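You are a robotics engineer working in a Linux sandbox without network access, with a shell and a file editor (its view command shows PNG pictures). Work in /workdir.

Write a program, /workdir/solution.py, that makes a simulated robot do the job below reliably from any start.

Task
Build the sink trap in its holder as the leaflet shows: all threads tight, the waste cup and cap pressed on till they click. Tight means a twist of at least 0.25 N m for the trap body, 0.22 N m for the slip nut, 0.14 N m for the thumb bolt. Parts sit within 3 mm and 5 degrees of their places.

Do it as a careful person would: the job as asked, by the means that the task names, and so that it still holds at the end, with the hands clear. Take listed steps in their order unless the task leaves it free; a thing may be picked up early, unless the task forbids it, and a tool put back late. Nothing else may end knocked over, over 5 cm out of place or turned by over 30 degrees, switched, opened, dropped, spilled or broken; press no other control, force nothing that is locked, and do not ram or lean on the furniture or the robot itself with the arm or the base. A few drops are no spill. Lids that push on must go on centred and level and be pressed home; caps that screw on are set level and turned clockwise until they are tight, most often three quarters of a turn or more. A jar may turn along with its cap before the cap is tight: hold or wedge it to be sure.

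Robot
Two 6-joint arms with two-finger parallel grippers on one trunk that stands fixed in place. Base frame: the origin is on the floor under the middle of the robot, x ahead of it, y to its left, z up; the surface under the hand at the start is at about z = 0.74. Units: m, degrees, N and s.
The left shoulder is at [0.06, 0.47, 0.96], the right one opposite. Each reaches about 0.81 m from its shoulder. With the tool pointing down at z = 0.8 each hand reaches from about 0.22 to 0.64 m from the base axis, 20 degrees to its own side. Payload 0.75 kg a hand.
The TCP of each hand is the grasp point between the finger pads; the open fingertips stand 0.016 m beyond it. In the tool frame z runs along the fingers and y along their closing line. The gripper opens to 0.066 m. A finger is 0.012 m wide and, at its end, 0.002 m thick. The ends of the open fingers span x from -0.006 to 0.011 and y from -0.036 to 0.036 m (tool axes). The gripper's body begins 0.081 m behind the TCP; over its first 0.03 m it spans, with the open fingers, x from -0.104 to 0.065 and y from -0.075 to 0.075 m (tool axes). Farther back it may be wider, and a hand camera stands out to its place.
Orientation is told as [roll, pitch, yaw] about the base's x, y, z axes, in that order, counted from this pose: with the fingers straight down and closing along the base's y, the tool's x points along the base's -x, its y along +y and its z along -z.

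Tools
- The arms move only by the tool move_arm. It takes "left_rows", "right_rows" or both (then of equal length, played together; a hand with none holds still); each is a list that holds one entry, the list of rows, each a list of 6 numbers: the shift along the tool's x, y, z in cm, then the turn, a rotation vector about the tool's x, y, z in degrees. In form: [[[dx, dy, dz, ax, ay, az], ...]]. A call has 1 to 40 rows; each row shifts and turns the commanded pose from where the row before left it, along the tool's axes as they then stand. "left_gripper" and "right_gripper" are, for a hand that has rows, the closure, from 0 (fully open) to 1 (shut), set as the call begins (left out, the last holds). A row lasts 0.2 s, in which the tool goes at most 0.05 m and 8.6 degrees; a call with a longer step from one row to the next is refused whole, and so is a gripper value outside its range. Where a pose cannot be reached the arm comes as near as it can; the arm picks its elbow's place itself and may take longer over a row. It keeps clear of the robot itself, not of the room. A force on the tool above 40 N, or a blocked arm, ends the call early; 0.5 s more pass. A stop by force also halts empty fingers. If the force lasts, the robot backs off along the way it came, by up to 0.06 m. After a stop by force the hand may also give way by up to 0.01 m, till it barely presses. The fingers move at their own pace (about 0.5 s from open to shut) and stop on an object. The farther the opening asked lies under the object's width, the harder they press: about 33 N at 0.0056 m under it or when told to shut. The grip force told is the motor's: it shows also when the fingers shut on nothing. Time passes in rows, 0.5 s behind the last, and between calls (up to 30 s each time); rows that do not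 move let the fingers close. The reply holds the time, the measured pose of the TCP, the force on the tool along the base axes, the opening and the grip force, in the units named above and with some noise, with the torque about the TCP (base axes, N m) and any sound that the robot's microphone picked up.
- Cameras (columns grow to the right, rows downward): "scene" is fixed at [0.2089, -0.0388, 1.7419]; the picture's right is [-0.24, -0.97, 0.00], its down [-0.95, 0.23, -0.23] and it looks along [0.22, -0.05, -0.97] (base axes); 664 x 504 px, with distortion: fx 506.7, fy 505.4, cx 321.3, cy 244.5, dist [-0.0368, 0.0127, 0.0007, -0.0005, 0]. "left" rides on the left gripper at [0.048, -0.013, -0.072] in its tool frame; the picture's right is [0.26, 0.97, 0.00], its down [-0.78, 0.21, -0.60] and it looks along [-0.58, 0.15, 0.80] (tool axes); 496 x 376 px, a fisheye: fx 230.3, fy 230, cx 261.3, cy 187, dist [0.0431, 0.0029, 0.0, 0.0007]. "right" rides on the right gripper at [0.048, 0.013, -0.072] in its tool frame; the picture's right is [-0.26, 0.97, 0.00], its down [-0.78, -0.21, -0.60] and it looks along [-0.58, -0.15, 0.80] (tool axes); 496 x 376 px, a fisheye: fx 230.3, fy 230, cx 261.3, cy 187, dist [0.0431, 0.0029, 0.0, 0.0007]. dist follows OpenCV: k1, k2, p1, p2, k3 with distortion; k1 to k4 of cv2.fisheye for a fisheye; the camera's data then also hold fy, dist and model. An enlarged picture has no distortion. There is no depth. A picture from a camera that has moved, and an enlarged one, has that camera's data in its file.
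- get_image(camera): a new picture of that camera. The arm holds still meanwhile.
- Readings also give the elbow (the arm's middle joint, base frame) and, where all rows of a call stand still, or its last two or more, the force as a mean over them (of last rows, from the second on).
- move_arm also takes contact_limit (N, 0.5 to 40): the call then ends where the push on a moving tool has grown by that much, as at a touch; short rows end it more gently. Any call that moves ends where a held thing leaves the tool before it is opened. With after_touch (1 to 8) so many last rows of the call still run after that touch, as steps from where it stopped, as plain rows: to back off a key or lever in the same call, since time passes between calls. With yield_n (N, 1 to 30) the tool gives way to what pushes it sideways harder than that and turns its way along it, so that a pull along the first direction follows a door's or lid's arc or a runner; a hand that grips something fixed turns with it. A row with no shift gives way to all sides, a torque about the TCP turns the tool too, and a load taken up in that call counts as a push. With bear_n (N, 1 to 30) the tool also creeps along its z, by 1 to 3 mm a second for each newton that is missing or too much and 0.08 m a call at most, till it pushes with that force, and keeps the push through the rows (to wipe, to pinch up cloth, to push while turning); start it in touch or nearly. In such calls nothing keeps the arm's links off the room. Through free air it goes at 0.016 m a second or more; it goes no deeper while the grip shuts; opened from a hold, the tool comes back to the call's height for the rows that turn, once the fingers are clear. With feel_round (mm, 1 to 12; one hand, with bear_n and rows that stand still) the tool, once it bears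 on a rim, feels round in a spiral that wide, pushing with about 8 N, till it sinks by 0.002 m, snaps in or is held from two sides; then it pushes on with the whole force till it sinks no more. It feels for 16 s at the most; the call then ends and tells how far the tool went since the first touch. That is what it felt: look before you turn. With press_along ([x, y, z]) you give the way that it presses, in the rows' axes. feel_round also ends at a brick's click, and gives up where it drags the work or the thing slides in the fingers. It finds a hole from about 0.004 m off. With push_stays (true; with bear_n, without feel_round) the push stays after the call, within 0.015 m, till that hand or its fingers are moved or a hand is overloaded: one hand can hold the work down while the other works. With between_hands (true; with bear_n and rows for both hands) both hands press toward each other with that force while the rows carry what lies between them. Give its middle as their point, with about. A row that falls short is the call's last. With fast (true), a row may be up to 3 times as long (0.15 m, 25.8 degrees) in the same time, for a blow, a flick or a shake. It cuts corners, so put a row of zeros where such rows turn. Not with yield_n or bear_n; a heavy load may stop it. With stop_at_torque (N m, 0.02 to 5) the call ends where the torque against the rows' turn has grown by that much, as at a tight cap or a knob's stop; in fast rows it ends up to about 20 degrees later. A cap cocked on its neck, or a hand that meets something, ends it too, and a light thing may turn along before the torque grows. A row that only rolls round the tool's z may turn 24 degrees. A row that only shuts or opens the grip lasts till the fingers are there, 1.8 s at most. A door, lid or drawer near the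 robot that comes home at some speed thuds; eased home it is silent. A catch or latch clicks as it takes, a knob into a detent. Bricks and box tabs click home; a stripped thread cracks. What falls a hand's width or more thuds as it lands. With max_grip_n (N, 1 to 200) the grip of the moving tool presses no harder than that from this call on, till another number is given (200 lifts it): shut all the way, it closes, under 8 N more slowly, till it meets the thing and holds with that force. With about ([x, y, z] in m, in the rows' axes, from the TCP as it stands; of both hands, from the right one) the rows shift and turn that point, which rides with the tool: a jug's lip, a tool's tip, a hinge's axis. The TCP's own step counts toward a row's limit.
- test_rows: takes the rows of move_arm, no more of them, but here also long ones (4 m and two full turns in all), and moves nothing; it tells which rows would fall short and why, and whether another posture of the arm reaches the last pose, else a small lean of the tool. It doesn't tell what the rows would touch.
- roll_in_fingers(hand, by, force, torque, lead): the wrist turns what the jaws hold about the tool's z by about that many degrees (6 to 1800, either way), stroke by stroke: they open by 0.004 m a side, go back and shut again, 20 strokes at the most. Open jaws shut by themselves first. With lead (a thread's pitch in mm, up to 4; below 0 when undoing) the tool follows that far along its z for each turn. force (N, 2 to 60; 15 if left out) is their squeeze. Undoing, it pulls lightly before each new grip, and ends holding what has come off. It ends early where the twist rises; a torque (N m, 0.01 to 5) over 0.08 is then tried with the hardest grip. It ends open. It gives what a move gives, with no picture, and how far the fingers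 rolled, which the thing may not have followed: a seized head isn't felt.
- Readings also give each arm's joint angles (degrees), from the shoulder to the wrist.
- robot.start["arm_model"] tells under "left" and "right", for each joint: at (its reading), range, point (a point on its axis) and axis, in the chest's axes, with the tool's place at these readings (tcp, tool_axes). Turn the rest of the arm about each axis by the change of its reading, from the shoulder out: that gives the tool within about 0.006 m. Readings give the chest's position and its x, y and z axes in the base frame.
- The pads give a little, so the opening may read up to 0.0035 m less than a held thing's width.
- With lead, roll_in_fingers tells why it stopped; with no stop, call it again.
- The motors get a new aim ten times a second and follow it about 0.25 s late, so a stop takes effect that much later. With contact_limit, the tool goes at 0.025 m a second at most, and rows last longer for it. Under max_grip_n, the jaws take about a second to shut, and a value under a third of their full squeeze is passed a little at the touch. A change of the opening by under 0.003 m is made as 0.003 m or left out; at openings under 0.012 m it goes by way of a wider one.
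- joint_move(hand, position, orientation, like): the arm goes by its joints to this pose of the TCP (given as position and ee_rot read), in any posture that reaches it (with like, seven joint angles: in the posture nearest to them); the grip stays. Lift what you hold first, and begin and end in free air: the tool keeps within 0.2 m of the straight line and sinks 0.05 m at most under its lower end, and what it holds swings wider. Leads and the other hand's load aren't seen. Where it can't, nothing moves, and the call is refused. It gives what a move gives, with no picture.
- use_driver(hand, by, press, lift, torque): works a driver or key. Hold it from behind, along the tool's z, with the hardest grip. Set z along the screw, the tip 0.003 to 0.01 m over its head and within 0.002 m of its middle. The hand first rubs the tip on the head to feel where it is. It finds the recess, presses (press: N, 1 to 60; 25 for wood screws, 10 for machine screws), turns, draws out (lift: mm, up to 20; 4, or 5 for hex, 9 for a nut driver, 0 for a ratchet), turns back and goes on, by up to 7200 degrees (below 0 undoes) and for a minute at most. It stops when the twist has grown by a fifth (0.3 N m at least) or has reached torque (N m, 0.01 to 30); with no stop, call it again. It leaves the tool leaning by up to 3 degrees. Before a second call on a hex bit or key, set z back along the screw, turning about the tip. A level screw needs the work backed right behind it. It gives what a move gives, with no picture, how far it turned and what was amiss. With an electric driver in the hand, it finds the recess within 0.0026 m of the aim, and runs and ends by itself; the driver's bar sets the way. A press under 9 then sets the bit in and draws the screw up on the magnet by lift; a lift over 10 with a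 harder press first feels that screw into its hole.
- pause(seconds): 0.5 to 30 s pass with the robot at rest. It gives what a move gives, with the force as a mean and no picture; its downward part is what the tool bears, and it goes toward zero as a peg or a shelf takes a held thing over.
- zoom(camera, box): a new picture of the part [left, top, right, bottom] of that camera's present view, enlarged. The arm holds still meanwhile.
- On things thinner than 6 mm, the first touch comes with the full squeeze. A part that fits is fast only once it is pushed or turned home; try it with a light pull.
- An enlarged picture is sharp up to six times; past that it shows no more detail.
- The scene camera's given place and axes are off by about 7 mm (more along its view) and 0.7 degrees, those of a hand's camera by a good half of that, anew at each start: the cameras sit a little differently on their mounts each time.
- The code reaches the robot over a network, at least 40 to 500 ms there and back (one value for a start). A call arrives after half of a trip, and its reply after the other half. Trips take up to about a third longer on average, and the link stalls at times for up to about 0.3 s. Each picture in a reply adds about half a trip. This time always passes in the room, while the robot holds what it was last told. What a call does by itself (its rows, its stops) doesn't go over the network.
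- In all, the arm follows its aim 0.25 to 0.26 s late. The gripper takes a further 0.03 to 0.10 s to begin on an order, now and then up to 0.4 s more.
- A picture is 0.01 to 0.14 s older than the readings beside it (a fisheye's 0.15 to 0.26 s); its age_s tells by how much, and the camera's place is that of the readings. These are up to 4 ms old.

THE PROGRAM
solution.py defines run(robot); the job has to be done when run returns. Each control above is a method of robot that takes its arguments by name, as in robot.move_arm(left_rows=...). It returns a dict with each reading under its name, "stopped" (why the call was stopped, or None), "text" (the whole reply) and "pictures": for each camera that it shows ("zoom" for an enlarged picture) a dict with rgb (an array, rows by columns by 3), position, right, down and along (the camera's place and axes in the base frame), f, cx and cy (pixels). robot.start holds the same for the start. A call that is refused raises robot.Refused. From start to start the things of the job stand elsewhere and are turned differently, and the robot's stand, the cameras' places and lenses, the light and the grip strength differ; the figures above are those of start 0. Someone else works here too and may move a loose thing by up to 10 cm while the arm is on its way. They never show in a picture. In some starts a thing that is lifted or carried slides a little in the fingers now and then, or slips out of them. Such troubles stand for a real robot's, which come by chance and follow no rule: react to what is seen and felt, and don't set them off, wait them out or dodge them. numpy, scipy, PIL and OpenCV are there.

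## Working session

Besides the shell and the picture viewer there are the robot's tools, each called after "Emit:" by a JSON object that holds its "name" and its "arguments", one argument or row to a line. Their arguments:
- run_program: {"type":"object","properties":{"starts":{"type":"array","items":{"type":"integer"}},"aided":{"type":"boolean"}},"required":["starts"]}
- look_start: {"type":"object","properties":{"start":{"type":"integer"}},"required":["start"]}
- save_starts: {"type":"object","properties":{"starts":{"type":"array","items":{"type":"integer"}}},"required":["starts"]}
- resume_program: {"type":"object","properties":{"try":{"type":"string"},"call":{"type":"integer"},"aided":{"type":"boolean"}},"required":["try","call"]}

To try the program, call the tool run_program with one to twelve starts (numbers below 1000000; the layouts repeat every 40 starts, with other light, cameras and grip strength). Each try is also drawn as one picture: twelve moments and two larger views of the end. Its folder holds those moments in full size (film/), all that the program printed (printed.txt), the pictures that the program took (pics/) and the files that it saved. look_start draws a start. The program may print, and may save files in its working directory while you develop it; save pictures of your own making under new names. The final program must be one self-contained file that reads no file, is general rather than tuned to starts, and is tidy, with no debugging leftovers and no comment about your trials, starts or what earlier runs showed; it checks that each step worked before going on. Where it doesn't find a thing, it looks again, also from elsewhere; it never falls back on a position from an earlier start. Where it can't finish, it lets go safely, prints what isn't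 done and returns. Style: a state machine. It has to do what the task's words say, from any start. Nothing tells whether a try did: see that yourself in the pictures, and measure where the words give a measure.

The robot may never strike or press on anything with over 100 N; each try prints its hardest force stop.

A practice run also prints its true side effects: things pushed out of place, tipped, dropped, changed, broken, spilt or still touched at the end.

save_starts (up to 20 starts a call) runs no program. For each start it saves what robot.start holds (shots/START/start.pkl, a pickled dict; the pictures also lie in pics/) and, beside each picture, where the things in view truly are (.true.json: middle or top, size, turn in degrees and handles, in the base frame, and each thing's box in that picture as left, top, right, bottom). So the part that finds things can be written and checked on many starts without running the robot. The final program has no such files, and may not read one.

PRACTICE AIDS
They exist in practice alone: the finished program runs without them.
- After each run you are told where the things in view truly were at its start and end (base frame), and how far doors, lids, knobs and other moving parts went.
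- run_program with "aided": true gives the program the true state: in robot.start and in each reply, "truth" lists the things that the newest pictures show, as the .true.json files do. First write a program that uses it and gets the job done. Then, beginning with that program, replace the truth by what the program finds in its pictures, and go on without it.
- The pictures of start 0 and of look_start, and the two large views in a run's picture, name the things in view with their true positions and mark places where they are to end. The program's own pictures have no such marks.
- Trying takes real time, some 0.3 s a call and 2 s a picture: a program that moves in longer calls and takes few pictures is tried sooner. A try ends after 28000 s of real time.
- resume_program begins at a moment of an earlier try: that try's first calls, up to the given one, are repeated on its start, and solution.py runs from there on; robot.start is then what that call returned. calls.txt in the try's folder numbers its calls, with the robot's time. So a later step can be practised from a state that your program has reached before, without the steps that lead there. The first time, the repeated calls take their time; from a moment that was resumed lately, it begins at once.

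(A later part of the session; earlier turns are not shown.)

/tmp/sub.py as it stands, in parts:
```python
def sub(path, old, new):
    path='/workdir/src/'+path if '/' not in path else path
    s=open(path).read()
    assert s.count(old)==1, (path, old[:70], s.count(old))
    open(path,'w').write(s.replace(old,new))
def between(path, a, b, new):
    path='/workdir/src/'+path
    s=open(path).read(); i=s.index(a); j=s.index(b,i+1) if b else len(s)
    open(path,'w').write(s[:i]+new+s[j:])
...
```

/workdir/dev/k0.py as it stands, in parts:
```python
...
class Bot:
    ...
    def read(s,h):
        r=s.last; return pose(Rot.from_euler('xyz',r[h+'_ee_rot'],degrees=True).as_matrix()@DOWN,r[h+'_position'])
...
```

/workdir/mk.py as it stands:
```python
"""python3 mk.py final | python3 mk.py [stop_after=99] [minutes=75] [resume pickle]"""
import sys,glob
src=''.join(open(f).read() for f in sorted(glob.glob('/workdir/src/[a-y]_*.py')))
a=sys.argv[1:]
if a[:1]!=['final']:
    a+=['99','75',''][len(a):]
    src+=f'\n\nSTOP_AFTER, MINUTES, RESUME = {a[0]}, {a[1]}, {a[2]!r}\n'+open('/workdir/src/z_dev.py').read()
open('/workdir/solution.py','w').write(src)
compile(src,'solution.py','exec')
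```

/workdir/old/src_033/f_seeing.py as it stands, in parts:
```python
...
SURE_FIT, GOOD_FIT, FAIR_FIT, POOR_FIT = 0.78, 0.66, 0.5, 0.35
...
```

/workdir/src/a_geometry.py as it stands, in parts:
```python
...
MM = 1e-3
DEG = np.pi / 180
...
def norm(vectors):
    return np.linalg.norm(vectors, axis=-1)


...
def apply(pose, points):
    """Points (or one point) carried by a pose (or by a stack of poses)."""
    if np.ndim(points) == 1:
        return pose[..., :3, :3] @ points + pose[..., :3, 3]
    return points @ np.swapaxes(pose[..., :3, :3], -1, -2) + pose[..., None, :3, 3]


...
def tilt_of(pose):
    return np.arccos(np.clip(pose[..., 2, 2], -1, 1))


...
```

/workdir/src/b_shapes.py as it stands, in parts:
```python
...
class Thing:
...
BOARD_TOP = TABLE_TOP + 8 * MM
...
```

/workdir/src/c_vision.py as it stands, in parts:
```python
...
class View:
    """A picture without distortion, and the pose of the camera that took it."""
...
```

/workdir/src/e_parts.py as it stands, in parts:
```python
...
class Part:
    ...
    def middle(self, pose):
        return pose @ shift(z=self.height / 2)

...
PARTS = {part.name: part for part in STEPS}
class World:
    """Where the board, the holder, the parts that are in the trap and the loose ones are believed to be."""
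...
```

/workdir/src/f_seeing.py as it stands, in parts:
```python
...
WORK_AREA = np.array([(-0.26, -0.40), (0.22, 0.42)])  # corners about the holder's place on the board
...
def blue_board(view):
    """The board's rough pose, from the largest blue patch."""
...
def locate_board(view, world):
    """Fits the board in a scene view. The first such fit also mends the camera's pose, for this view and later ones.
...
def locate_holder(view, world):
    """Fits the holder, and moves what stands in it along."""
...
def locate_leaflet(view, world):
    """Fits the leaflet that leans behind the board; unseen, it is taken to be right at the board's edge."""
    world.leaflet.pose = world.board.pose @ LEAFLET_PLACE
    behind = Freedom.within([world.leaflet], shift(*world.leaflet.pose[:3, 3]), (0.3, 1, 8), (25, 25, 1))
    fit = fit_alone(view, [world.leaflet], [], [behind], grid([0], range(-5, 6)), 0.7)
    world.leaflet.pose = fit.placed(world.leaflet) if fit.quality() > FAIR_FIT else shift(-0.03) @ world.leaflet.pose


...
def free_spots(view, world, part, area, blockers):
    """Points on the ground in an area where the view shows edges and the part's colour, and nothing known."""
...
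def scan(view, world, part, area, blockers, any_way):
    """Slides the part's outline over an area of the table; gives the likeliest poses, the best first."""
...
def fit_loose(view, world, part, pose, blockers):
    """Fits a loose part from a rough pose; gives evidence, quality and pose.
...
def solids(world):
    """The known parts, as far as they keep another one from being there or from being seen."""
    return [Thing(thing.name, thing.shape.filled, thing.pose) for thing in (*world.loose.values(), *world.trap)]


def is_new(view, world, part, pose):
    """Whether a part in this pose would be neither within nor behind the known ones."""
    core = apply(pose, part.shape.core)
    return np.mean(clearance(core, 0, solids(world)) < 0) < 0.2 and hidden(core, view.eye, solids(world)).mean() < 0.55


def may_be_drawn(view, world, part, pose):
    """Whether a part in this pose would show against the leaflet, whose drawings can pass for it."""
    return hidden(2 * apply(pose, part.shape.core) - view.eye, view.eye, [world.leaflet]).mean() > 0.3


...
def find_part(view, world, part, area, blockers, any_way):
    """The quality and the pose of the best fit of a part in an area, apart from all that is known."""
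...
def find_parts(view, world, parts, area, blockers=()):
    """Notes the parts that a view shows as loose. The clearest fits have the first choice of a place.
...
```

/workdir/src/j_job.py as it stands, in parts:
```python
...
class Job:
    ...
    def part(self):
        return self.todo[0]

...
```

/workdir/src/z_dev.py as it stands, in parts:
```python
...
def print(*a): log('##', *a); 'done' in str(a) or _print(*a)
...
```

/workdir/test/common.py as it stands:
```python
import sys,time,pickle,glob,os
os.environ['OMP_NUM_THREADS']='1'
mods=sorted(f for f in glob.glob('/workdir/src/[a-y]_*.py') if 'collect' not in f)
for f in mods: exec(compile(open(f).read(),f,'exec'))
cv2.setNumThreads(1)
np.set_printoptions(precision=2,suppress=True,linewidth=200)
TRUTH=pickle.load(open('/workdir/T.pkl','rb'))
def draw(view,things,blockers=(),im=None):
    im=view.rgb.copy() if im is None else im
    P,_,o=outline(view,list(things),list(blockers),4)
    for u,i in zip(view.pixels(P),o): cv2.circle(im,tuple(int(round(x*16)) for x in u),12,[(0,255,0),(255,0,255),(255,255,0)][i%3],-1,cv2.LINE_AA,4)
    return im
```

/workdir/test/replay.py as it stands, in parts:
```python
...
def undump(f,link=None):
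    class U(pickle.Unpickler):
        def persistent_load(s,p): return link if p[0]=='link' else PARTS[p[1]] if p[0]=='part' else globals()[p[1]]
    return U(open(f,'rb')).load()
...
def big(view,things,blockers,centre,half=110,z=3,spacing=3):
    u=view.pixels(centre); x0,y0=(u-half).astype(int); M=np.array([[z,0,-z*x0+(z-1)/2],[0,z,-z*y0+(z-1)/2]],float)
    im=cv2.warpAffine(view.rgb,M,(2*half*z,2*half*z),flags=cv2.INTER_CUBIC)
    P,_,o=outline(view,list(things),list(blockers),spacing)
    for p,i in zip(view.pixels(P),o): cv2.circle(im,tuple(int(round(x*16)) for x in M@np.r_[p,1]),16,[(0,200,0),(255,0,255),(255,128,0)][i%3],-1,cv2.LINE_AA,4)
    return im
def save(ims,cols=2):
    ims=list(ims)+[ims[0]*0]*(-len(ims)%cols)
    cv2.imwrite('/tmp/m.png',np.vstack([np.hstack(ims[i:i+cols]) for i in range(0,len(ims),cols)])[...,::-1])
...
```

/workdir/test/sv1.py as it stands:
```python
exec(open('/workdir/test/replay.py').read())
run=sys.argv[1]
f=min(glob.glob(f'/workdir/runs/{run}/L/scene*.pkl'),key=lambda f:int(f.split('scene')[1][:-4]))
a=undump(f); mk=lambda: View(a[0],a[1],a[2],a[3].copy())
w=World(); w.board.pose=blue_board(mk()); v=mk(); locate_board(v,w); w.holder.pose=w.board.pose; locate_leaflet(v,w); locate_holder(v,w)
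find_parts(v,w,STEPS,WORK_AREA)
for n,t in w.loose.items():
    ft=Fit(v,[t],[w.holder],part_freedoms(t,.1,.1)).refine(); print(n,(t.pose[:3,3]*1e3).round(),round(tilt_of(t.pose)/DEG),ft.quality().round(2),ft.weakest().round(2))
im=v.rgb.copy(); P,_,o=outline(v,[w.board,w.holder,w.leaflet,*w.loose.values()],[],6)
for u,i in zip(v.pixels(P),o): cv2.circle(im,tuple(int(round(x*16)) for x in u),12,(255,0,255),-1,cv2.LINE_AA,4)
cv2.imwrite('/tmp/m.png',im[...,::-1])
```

```bash
cd /workdir; cat > test/sv3.py <<'E'
exec(open('/workdir/test/replay.py').read())
run,name=sys.argv[1:3]; s=int(run.split('start')[1])
f=min(glob.glob(f'/workdir/runs/{run}/L/scene*.pkl'),key=lambda f:int(f.split('scene')[1][:-4]))
a=undump(f); mk=lambda: View(a[0],a[1],a[2],a[3].copy())
w=World(); w.board.pose=blue_board(mk()); v=mk(); locate_board(v,w); w.holder.pose=w.board.pose; locate_leaflet(v,w); locate_holder(v,w)
T=TRUTH[s%40]; c=np.array(T['trap holder']['centre']); tr=T[name]
m=apply(w.holder.pose,np.array(tr['centre'])-[c[0],c[1],BOARD_TOP]); p=PARTS[name]; print('true middle',m,tr)
bl=[w.leaflet,w.holder]; ims=[]
spots,pixel=free_spots(v,w,p,WORK_AREA,bl); print('nearest spot',norm((spots-m)[:,:2]).min()*1e3)
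for anyway in (False,True):
  for k,ps in enumerate(scan(v,w,p,WORK_AREA,bl,anyway)[:60]):
    d=p.middle(ps)[:3,3]-m
    if norm(d)<.03:
        r=fit_loose(v,w,p,ps,bl); print(anyway,k,(d*1e3).round(),round(tilt_of(ps)/DEG),'->',np.round(r[:2],2),((p.middle(r[2])[:3,3]-m)*1e3).round(),round(tilt_of(r[2])/DEG))
        if len(ims)<6: ims.append(big(v,[Thing(name,p.shape,r[2])],[],m,half=70))
save(ims,3)
E
python3 test/sv3.py 040_start253 "waste strainer"
```

```text
true middle [ 0.57 -0.29  0.75] {'name': 'waste strainer', 'centre': [0.573, -0.291, 0.753], 'size': [0.059, 0.059, 0.017], 'yaw': -103.0, 'tilt': 17, 'foot_top_z': [0.735, 0.772], 'box': [212, 212, 239, 236]}
nearest spot 0.3489296438983129
False 9 [-3.  2.  1.] 17 -> [31.    0.56] [-4.  4.  6.] 13
False 12 [-5.  2.  1.] 17 -> [37.   0.6] [-5.  3.  8.] 13
False 17 [-3. -0.  1.] 17 -> [68.43  0.84] [-0. -1.  1.] 18
False 18 [ 2. -3.  1.] 17 -> [73.95  0.86] [-0. -1.  1.] 18
False 23 [-0. -3.  1.] 17 -> [39.01  0.59] [-4.  3. 10.] 20
False 27 [-0. -3.  1.] 17 -> [74.16  0.86] [-0. -1.  1.] 18
False 29 [-0. -0.  1.] 17 -> [63.25  0.82] [-1.  0.  3.] 16
False 30 [-3.  2.  1.] 17 -> [70.13  0.84] [-0. -1.  1.] 16
False 31 [ 2. -5. -5.] 0 -> [69.28  0.85] [-0. -1.  1.] 18
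False 36 [-5. -0.  1.] 17 -> [29.47  0.54] [-3.  3.  4.] 0
False 37 [-3. -0. -5.] 0 -> [70.1   0.84] [-0. -1.  1.] 16
False 38 [-8.  2.  1.] 17 -> [30.5   0.57] [-3.  1.  5.] 5
False 45 [-0. -0.  1.] 17 -> [28.66  0.54] [-4.  3.  4.] 0
False 46 [ 2. -3.  1.] 17 -> [71.22  0.83] [-0. -1.  1.] 16
True 16 [-3.  2.  4.] 163 -> [34.97  0.57] [-6.  6. 15.] 156
True 23 [-3.  2.  1.] 17 -> [31.    0.56] [-4.  4.  6.] 13
True 24 [-3.  2.  4.] 163 -> [40.39  0.58] [-7.  5. 16.] 154
True 29 [-5.  2.  1.] 17 -> [35.71  0.58] [-5.  3.  8.] 15
True 30 [-0. -5.  4.] 163 -> [28.36  0.54] [ 0. -4.  6.] 171
True 39 [-3. -0.  1.] 17 -> [68.43  0.84] [-0. -1.  1.] 18
True 40 [ 2. -3.  1.] 17 -> [73.95  0.86] [-0. -1.  1.] 18
True 47 [ 5. -5. 15.] 78 -> [57.37  0.75] [-2. -4. 20.] 73
True 52 [-0. -3.  1.] 17 -> [36.53  0.58] [-4.  3. 10.] 20
True 54 [-3.  2.  4.] 163 -> [31.34  0.56] [-6.  5. 13.] 159
True 57 [-0. -0.  4.] 163 -> [32.33  0.54] [-6.  4. 16.] 152
```

View /tmp/m.png

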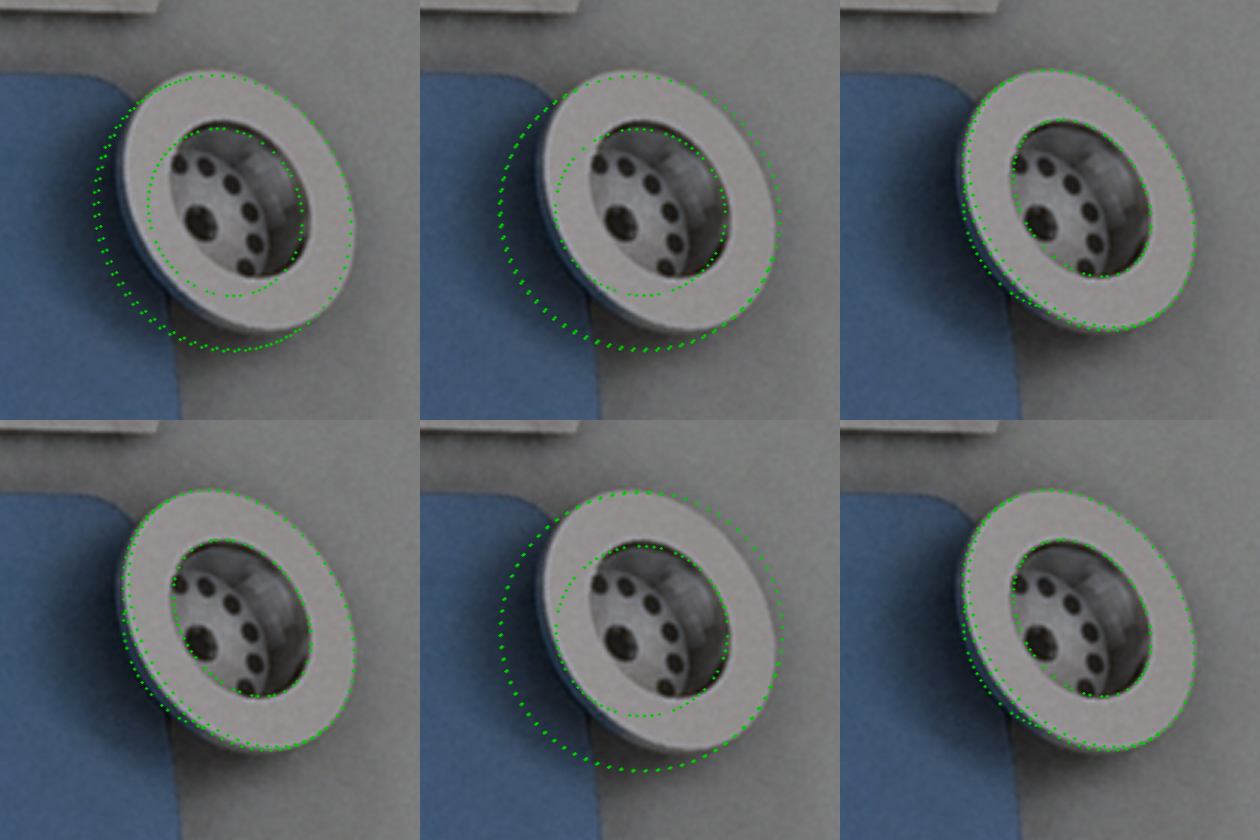

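```bash
cd /workdir; cat > /tmp/ed.py <<'E'
exec(open('/workdir/test/sub.py').read())
between(F,'def find_part(view','def find_parts(view','''def find_part(view, world, part, area, blockers, any_way):
    """The quality and the pose of the best fit of a part in an area, apart from all that is known.

    A place gets more tries where the fits so far are neither poor nor sure.
    """
    blockers = [world.leaflet, world.holder, *blockers, *solids(world)]
    tried, best = [], (0.0, 0.0, None)
    for pose in scan(view, world, part, area, blockers, any_way):
        middle = part.middle(pose)[:3, 3]
        if any_way and may_be_drawn(view, world, part, pose):
            continue
        here = [quality for other, quality in tried if norm(middle - other) < 20 * MM]
        if len(here) < 2 + 2 * any_way + 3 * (FAIR_FIT < max(here, default=0) < SURE_FIT):
            found = fit_loose(view, world, part, pose, blockers)
            tried.append((middle, found[1]))
            if found[0] > best[0] and is_new(view, world, part, found[2]):
                best = found
        if len(tried) == 15 + 6 * any_way or (len(tried) > 3 and best[1] > SURE_FIT):
            break
    return best[1:]


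''')
E
cat test/sub.py; python3 /tmp/ed.py; sed -n '/^def find_part(/,/^def clearance/p' src/f_seeing.py; python3 mk.py 99 105; time python3 test/survey.py 040_
```

```text
def sub(path, old, new):
    path='/workdir/src/'+path if '/' not in path else path
    s=open(path).read()
    assert s.count(old)==1, (path, old[:70], s.count(old))
    open(path,'w').write(s.replace(old,new))
def between(path, a, b, new):
    path='/workdir/src/'+path
    s=open(path).read(); i=s.index(a); j=s.index(b,i+1) if b else len(s)
    open(path,'w').write(s[:i]+new+s[j:])
A,B,C,D,E,F,G,H,I,J,Z='a_geometry.py b_shapes.py c_vision.py d_arm.py e_parts.py f_seeing.py g_looking.py h_planning.py i_hands.py j_job.py z_dev.py'.split()
def find_part(view, world, part, area, blockers, any_way):
    """The quality and the pose of the best fit of a part in an area, apart from all that is known.

    A place gets more tries where the fits so far are neither poor nor sure.
    """
    blockers = [world.leaflet, world.holder, *blockers, *solids(world)]
    tried, best = [], (0.0, 0.0, None)
    for pose in scan(view, world, part, area, blockers, any_way):
        middle = part.middle(pose)[:3, 3]
        if any_way and may_be_drawn(view, world, part, pose):
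            continue
        here = [quality for other, quality in tried if norm(middle - other) < 20 * MM]
        if len(here) < 2 + 2 * any_way + 3 * (FAIR_FIT < max(here, default=0) < SURE_FIT):
            found = fit_loose(view, world, part, pose, blockers)
            tried.append((middle, found[1]))
            if found[0] > best[0] and is_new(view, world, part, found[2]):
                best = found
        if len(tried) == 15 + 6 * any_way or (len(tried) > 3 and best[1] > SURE_FIT):
            break
    return best[1:]


def find_parts(view, world, parts, area, blockers=()):
    """Notes the parts that a view shows as loose. The clearest fits have the first choice of a place.

    The cap has the last choice, since its plain outline also fits the necks of other parts.
    """
    first = [part for part in parts if part.shape is not WASTE_CAP and len(parts) > 1]
    rounds = ((first, False, SURE_FIT), (first, False, 0.7), (parts, False, 0.7), (parts, True, 0.7))
    for wanted, any_way, bar in rounds:
        missing = [part for part in wanted if part.name not in world.loose]
        found = [(*find_part(view, world, part, area, blockers, any_way), part) for part in missing]
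        for quality, pose, part in sorted(found, key=itemgetter(0), reverse=True):
            if quality > bar and is_new(view, world, part, pose):
                world.note_loose(part, world.foot_first(part, pose))


def clearance(points, radii, things, enough=40 * MM):
040_start21 3.8+21.3s worst 1.3 again -0.00 [0.01 0.  ]  red washer [-1. -1.  6.] tilt 20/18;
040_start25 4.2+23.6s worst 3.1 again -0.00 [ 0.   -0.01]  lower sealing ring [ -0. 250.   0.] tilt 0/0; red washer [-1.  1.  4.] tilt 16/23;
040_start25 3.2+22.3s worst 2.6 again -0.00 [-0.01  0.  ]  thumb bolt [ 1. -1. -1.] tilt 90/122;
040_start25 3.3+23.0s worst 2.7 again -0.00 [ 0.   -0.02]  tube foot [-0.12  0.29  0.01] top [-0.12  0.38  0.01] red washer [-1. -0.  3.] tilt 6/14;
040_start26 3.1+22.6s worst 2.9 again -0.00 [-0.01  0.01]  red washer [-1.  1.  5.] tilt 14/19; slip nut [-2. -0.  2.] tilt 1/15;
040_start27 3.3+25.6s worst 1.0 again -0.01 [-0.12 -0.02] 
040_start27 3.6+27.8s worst 1.1 again -0.00 [0.   0.01] 
040_start27 3.4+18.8s worst 2.2 again 0.00 [ 0.01 -0.06] 
040_start27 3.3+17.1s worst 2.5 again -0.00 [-0.    0.01]  red washer [-1.  1.  7.] tilt 17/0;
040_start27 3.3+20.4s worst 0.9 again 0.00 [-0.  0.]  waste cap [-2. -1.  5.] tilt 15/18;
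040_start27 3.7+24.4s worst 1.0 again 0.00 [0.   0.01] 
040_start27 3.2+21.9s worst 1.8 again -0.00 [0.   0.01] 
real	2m39.352s
user	5m8.545s
sys	0m1.675s
```

```bash
cd /workdir; grep -A12 "^survey" runs/040_start251/out.txt | head -14; python3 test/sv1.py 040_start251
```

```text
survey [sediment cup] call 4 t4.5 real 9 cpu 1
    travel#5 l 1 to[  9.  -9. 106.  -2.  73.  10.] off[-0.1 -0.4  0.3 -0.  -0.2 -0.2]
    travel#6 r 1 to[ -9.  -9. 106.   2.  73. -10.] off[-0.  -0.1  0.2 -0.1 -0.1 -0.1]
    sediment cup err[ 0.1 -0.2 -0.1] tilt 0/0
    lower sealing ring err[-0.  -0.3  0.4] tilt 0/0
    trap body err[-1.2  0.3 -2.8] tilt 90/90
    dip tube err[-0.  -0.3  0.7] tilt 0/0
    red washer err[-0.6  1.   4.6] tilt 16/23
    slip nut err[ 0.1 -0.4 -0. ] tilt 1/0
    waste cup err[-0.1 -0.3  0.7] tilt 1/0
    upper sealing ring err[-0.1 -0.2  0.3] tilt 0/0
    waste strainer err[ 0.1 -0.4  0.5] tilt 0/0
    thumb bolt err[-0.4 -0.9 -0.4] tilt 90/90
waste strainer [ 562. -188.  748.] 0 0.89 0.87
lower sealing ring [468. 153. 755.] 0 0.88 0.87
waste cup [544. -94. 748.] 1 0.87 0.85
slip nut [389. -27. 748.] 0 0.87 0.84
dip tube [357. 114. 748.] 0 0.87 0.84
sediment cup [563. 153. 748.] 0 0.86 0.85
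trap body [526. 309. 776.] 90 0.84 0.81
thumb bolt [ 445. -189.  758.] 90 0.81 0.74
red washer [ 335. -109.  752.] 16 0.81 0.79
upper sealing ring [467. -97. 755.] 0 0.89 0.88
waste cap [ 344. -236.  746.] 18 0.85 0.79
```

View /tmp/m.png

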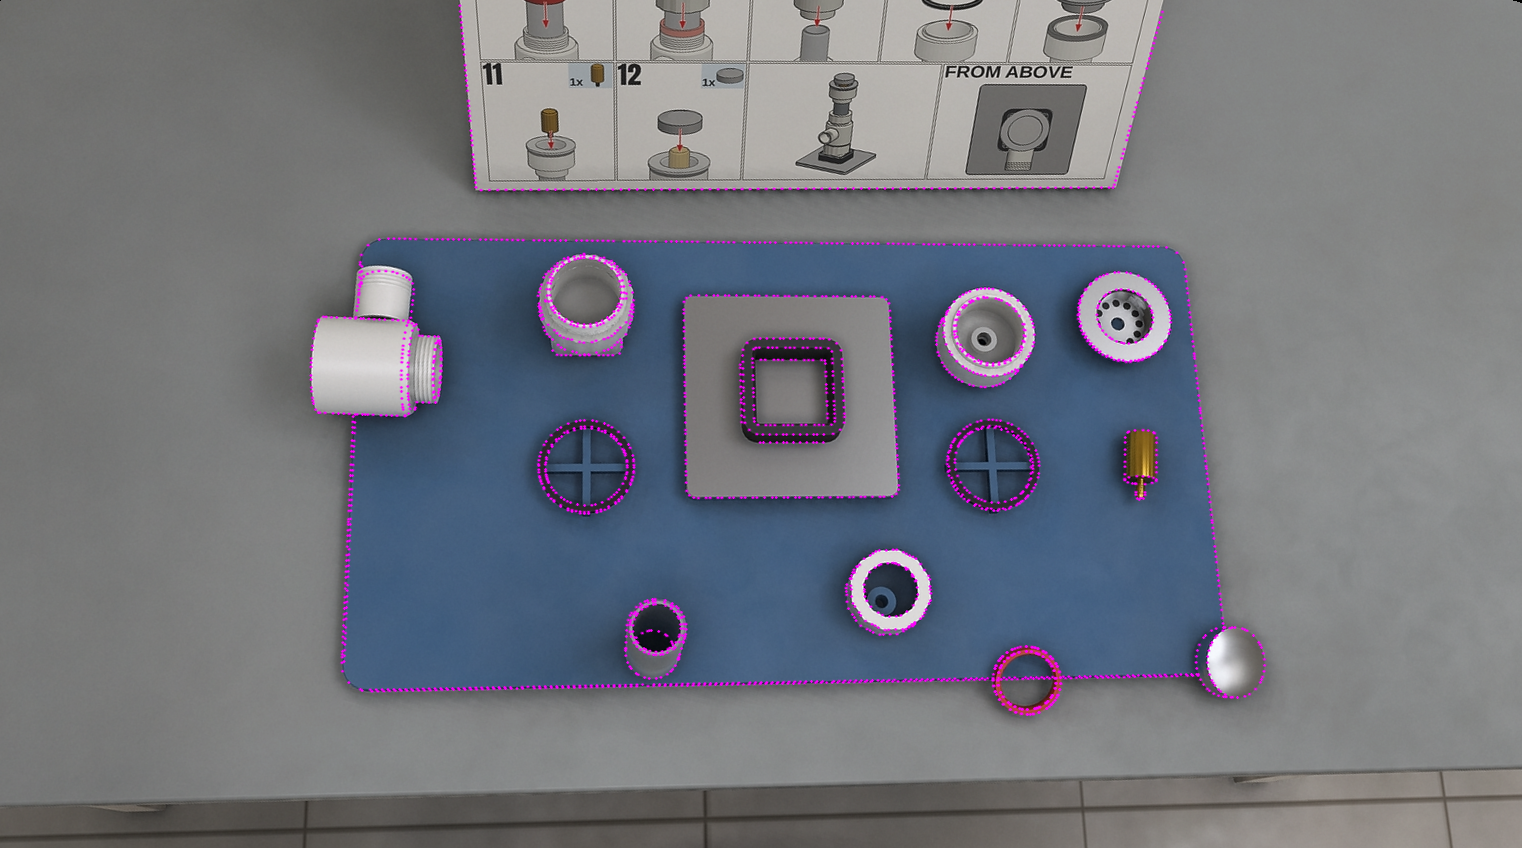

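```bash
cd /workdir; python3 mk.py 2 105
```

```text
(no output)
```

Emit:
{"name": "run_program", "arguments": {
  "starts": [253],
  "aided": true
}}

```text
start 253: the program ran to its end; ended at 141 s after 72 calls; force stops 0; side effects: none; picture: runs/041_start253/film.png
truly, at the start (base frame, m): sediment cup middle [0.547, 0.134, 0.776], turned 94.0 degrees; sealing ring middle [0.458, 0.11, 0.757], turned -90.0 degrees; dip tube middle [0.367, -0.139, 0.795], turned 180.0 degrees; red washer middle [0.343, 0.133, 0.751], turned -50.0 degrees; sealing ring middle [0.458, -0.14, 0.757], turned -90.0 degrees; waste strainer middle [0.573, -0.291, 0.753], turned -103.0 degrees; trap body middle [0.56, 0.253, 0.776], turned 91.0 degrees; slip nut middle [0.312, -0.036, 0.755], turned -16.0 degrees; waste cup middle [0.564, -0.144, 0.768], turned 100.0 degrees; thumb bolt middle [0.326, -0.226, 0.759], turned 159.0 degrees; waste cap middle [0.39, -0.019, 0.755], turned -60.0 degrees; blue work board middle [0.468, -0.015, 0.751], turned -90.0 degrees; trap holder middle [0.503, -0.015, 0.762], turned -90.0 degrees
truly, at the end (base frame, m): sediment cup middle [0.503, -0.014, 0.786], turned 0.0 degrees; sealing ring middle [0.502, -0.014, 0.804], turned -173.0 degrees; dip tube middle [0.367, -0.139, 0.795], turned 180.0 degrees; red washer middle [0.343, 0.133, 0.751], turned -50.0 degrees; sealing ring middle [0.458, -0.14, 0.757], turned -90.0 degrees; waste strainer middle [0.573, -0.291, 0.753], turned -103.0 degrees; trap body middle [0.56, 0.253, 0.776], turned 91.0 degrees; slip nut middle [0.312, -0.036, 0.755], turned -16.0 degrees; waste cup middle [0.564, -0.144, 0.768], turned 100.0 degrees; thumb bolt middle [0.326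, -0.226, 0.758], turned 161.0 degrees; waste cap middle [0.39, -0.019, 0.755], turned -60.0 degrees; trap holder middle [0.503, -0.015, 0.762], turned -90.0 degrees; blue work board middle [0.468, -0.015, 0.751], turned -90.0 degrees; sink trap leaflet middle [0.724, -0.077, 0.873], turned -91.0 degrees
```

```bash
cd /workdir; grep -v "glide\|travel" runs/041_start253/out.txt | cut -c1-170 | tail -50; python3 mk.py 99 105
```

```text
    dip tube err[ 0.2 -0.1  0.5] tilt 0/0
    red washer err[ 0.2  0.3  0.5] tilt 0/0
    slip nut err[-0.2 -1.3  1.8] tilt 17/12
    waste cup err[ 0.3  0.1  0.7] tilt 0/0
    upper sealing ring err[ 0.   0.2  0.4] tilt 0/0
    waste strainer err[-0.1 -0.7  0.9] tilt 18/17
    thumb bolt err[ 0.9 -0.4 -1.4] tilt 90/122
    waste cap err[ 0.1  0.3 -0.1] tilt 0/0
plan [sediment cup] call 16 t8.0 real 36 cpu 21
  look1 l q0.87 st0.89 d3.1° [-5.8 -4.9 -7.4]  0.2s
  look2 r q0.86 st0.89 d2.3° [  2.9 -12.8  -3.2]  0.2s
  pick left 36 cost 0.1 at [ 544.1  131.1  748. ] tilt 0 
take [sediment cup] call 21 t46.7 real 58 cpu 22
  look3 l q0.85 st0.86 d1.2° [ 2.4 -0.2  1.6] focus0.80 [-0.4 -0.7  0.4] 38° err[-0.2  0.2  0.4] tilt 0/0 0.3s
  look4 l q0.86 st0.90 d0.0° [ 0.3 -0.1  0.2] focus0.83 [ 0.6  0.2 -0.1] 4° err[ 0.2  0.3  0.2] tilt 0/0 0.3s
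    squeeze#30 w45.6 gf33.2
   load5 q0.81 w45.6 [ 0.6 -0.2  0.2] [-0.6 -0.7 -0.1] err[ 0.9  0.5  0.3] tilt 0/1
insert [sediment cup] call 32 t70.1 real 78 cpu 23
  look6 l q0.85 st0.84 d0.4° [ 0.  -1.4  0. ]  0.2s
   load6 q0.81 w45.6 [ 0.1 -0.   0.2] [ 0.1  0.1  0.2] err[ 0.5 -0.5  0.7] tilt 0/0
  look7 l q0.84 st0.82 d0.1° [ 0.  -0.1 -0.4]  0.1s
   load7 q0.81 w45.6 [ 0.  0.  0.] [ 0.1 -0.  -0.2] err[ 0.4 -0.4  0.5] tilt 0/0
  look8 l q0.83 st0.79 d0.1° [ 0.3  0.1  0.4]  0.1s
   load8 q0.81 w45.6 [-0.2  0.  -0.6] [ 0.  -0.2 -0. ] err[ 0.8 -0.2  0.5] tilt 0/0
inspect [sediment cup] call 47 t96.8 real 104 cpu 24
  look9 l q0.85 st0.85 d0.1° [-0.2 -0.   0. ] focus0.86 [-0.3  0.6  0.4] 3° err[ 0.4 -0.1  0.4] tilt 0/0 0.4s
  sits True [-0.3  0.6 10.4] level 10.0 tilt 0.3
tick_off [sediment cup] call 48 t96.8 real 106 cpu 25
## sediment cup: done
plan [lower sealing ring] call 48 t96.8 real 106 cpu 25
  pick left 36 cost 0.0 at [ 455.2  107.   755.4] tilt 0 
take [lower sealing ring] call 48 t96.8 real 106 cpu 25
  look10 l q0.87 st0.85 d0.4° [ 0.3  0.9 -0.4] focus0.89 [ 0.2 -0.2 -0.2] 0° err[ 0.4  0.2  0.1] tilt 0/0 0.3s
  look11 l q0.84 st0.78 d0.2° [ 0.1 -0.1  0. ] focus0.88 [ 0.2  0.  -0. ] 0° err[ 0.5  0.2  0.1] tilt 0/0 0.2s
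    squeeze#55 w2.1 gf33.3
   load12 q0.79 w2.1 [-1.1 -0.8  0.6] [-0.3 -0.6 -0.4] err[ 0.6 -0.4  0.2] tilt 2/2
insert [lower sealing ring] call 57 t115.8 real 124 cpu 26
  look13 l q0.84 st0.83 d0.2° [-0.7 -0.2 -0.2] top err[ 0.6 -0.3  0.1] tilt 0/0 0.2s
   load13 q0.86 w2.1 [ 0.2 -0.  -0.4] [ 0.3 -0.1 -0.2] err[ 0.7  0.1 -0.1] tilt 0/0
  look14 l q0.84 st0.83 d0.1° [ 0.2  0.1  0.3] top err[ 0.7 -0.4  0.1] tilt 0/0 0.1s
   load14 q0.88 w2.1 [ 0.  -0.1 -0.1] [ 0. -0. -0.] err[ 0.7  0.1  0.1] tilt 0/0
  look15 l q0.82 st0.82 d0.1° [ 0.3 -0.2  0. ] top err[ 0.5  0.1  0.2] tilt 0/0 0.1s
   load15 q0.88 w2.1 [ 0.   0.1 -0.1] [ 0.1 -0.  -0. ] err[ 0.8  0.5  1. ] tilt 0/0
inspect [lower sealing ring] call 71 t140.8 real 149 cpu 27
  look16 l q0.86 st0.85 d0.1° [-0.1  0.   0.1] focus0.85 [-0.4 -0.   0.2] 0° err[ 1.1  0.   0.3] tilt 0/0 0.4s
  sits True [-0.4  0.2 54.2] level 54.0 tilt 0.1
tick_off [lower sealing ring] call 72 t140.8 real 151 cpu 27
## lower sealing ring: done
DEV STOP
END 140.8 real 151
```

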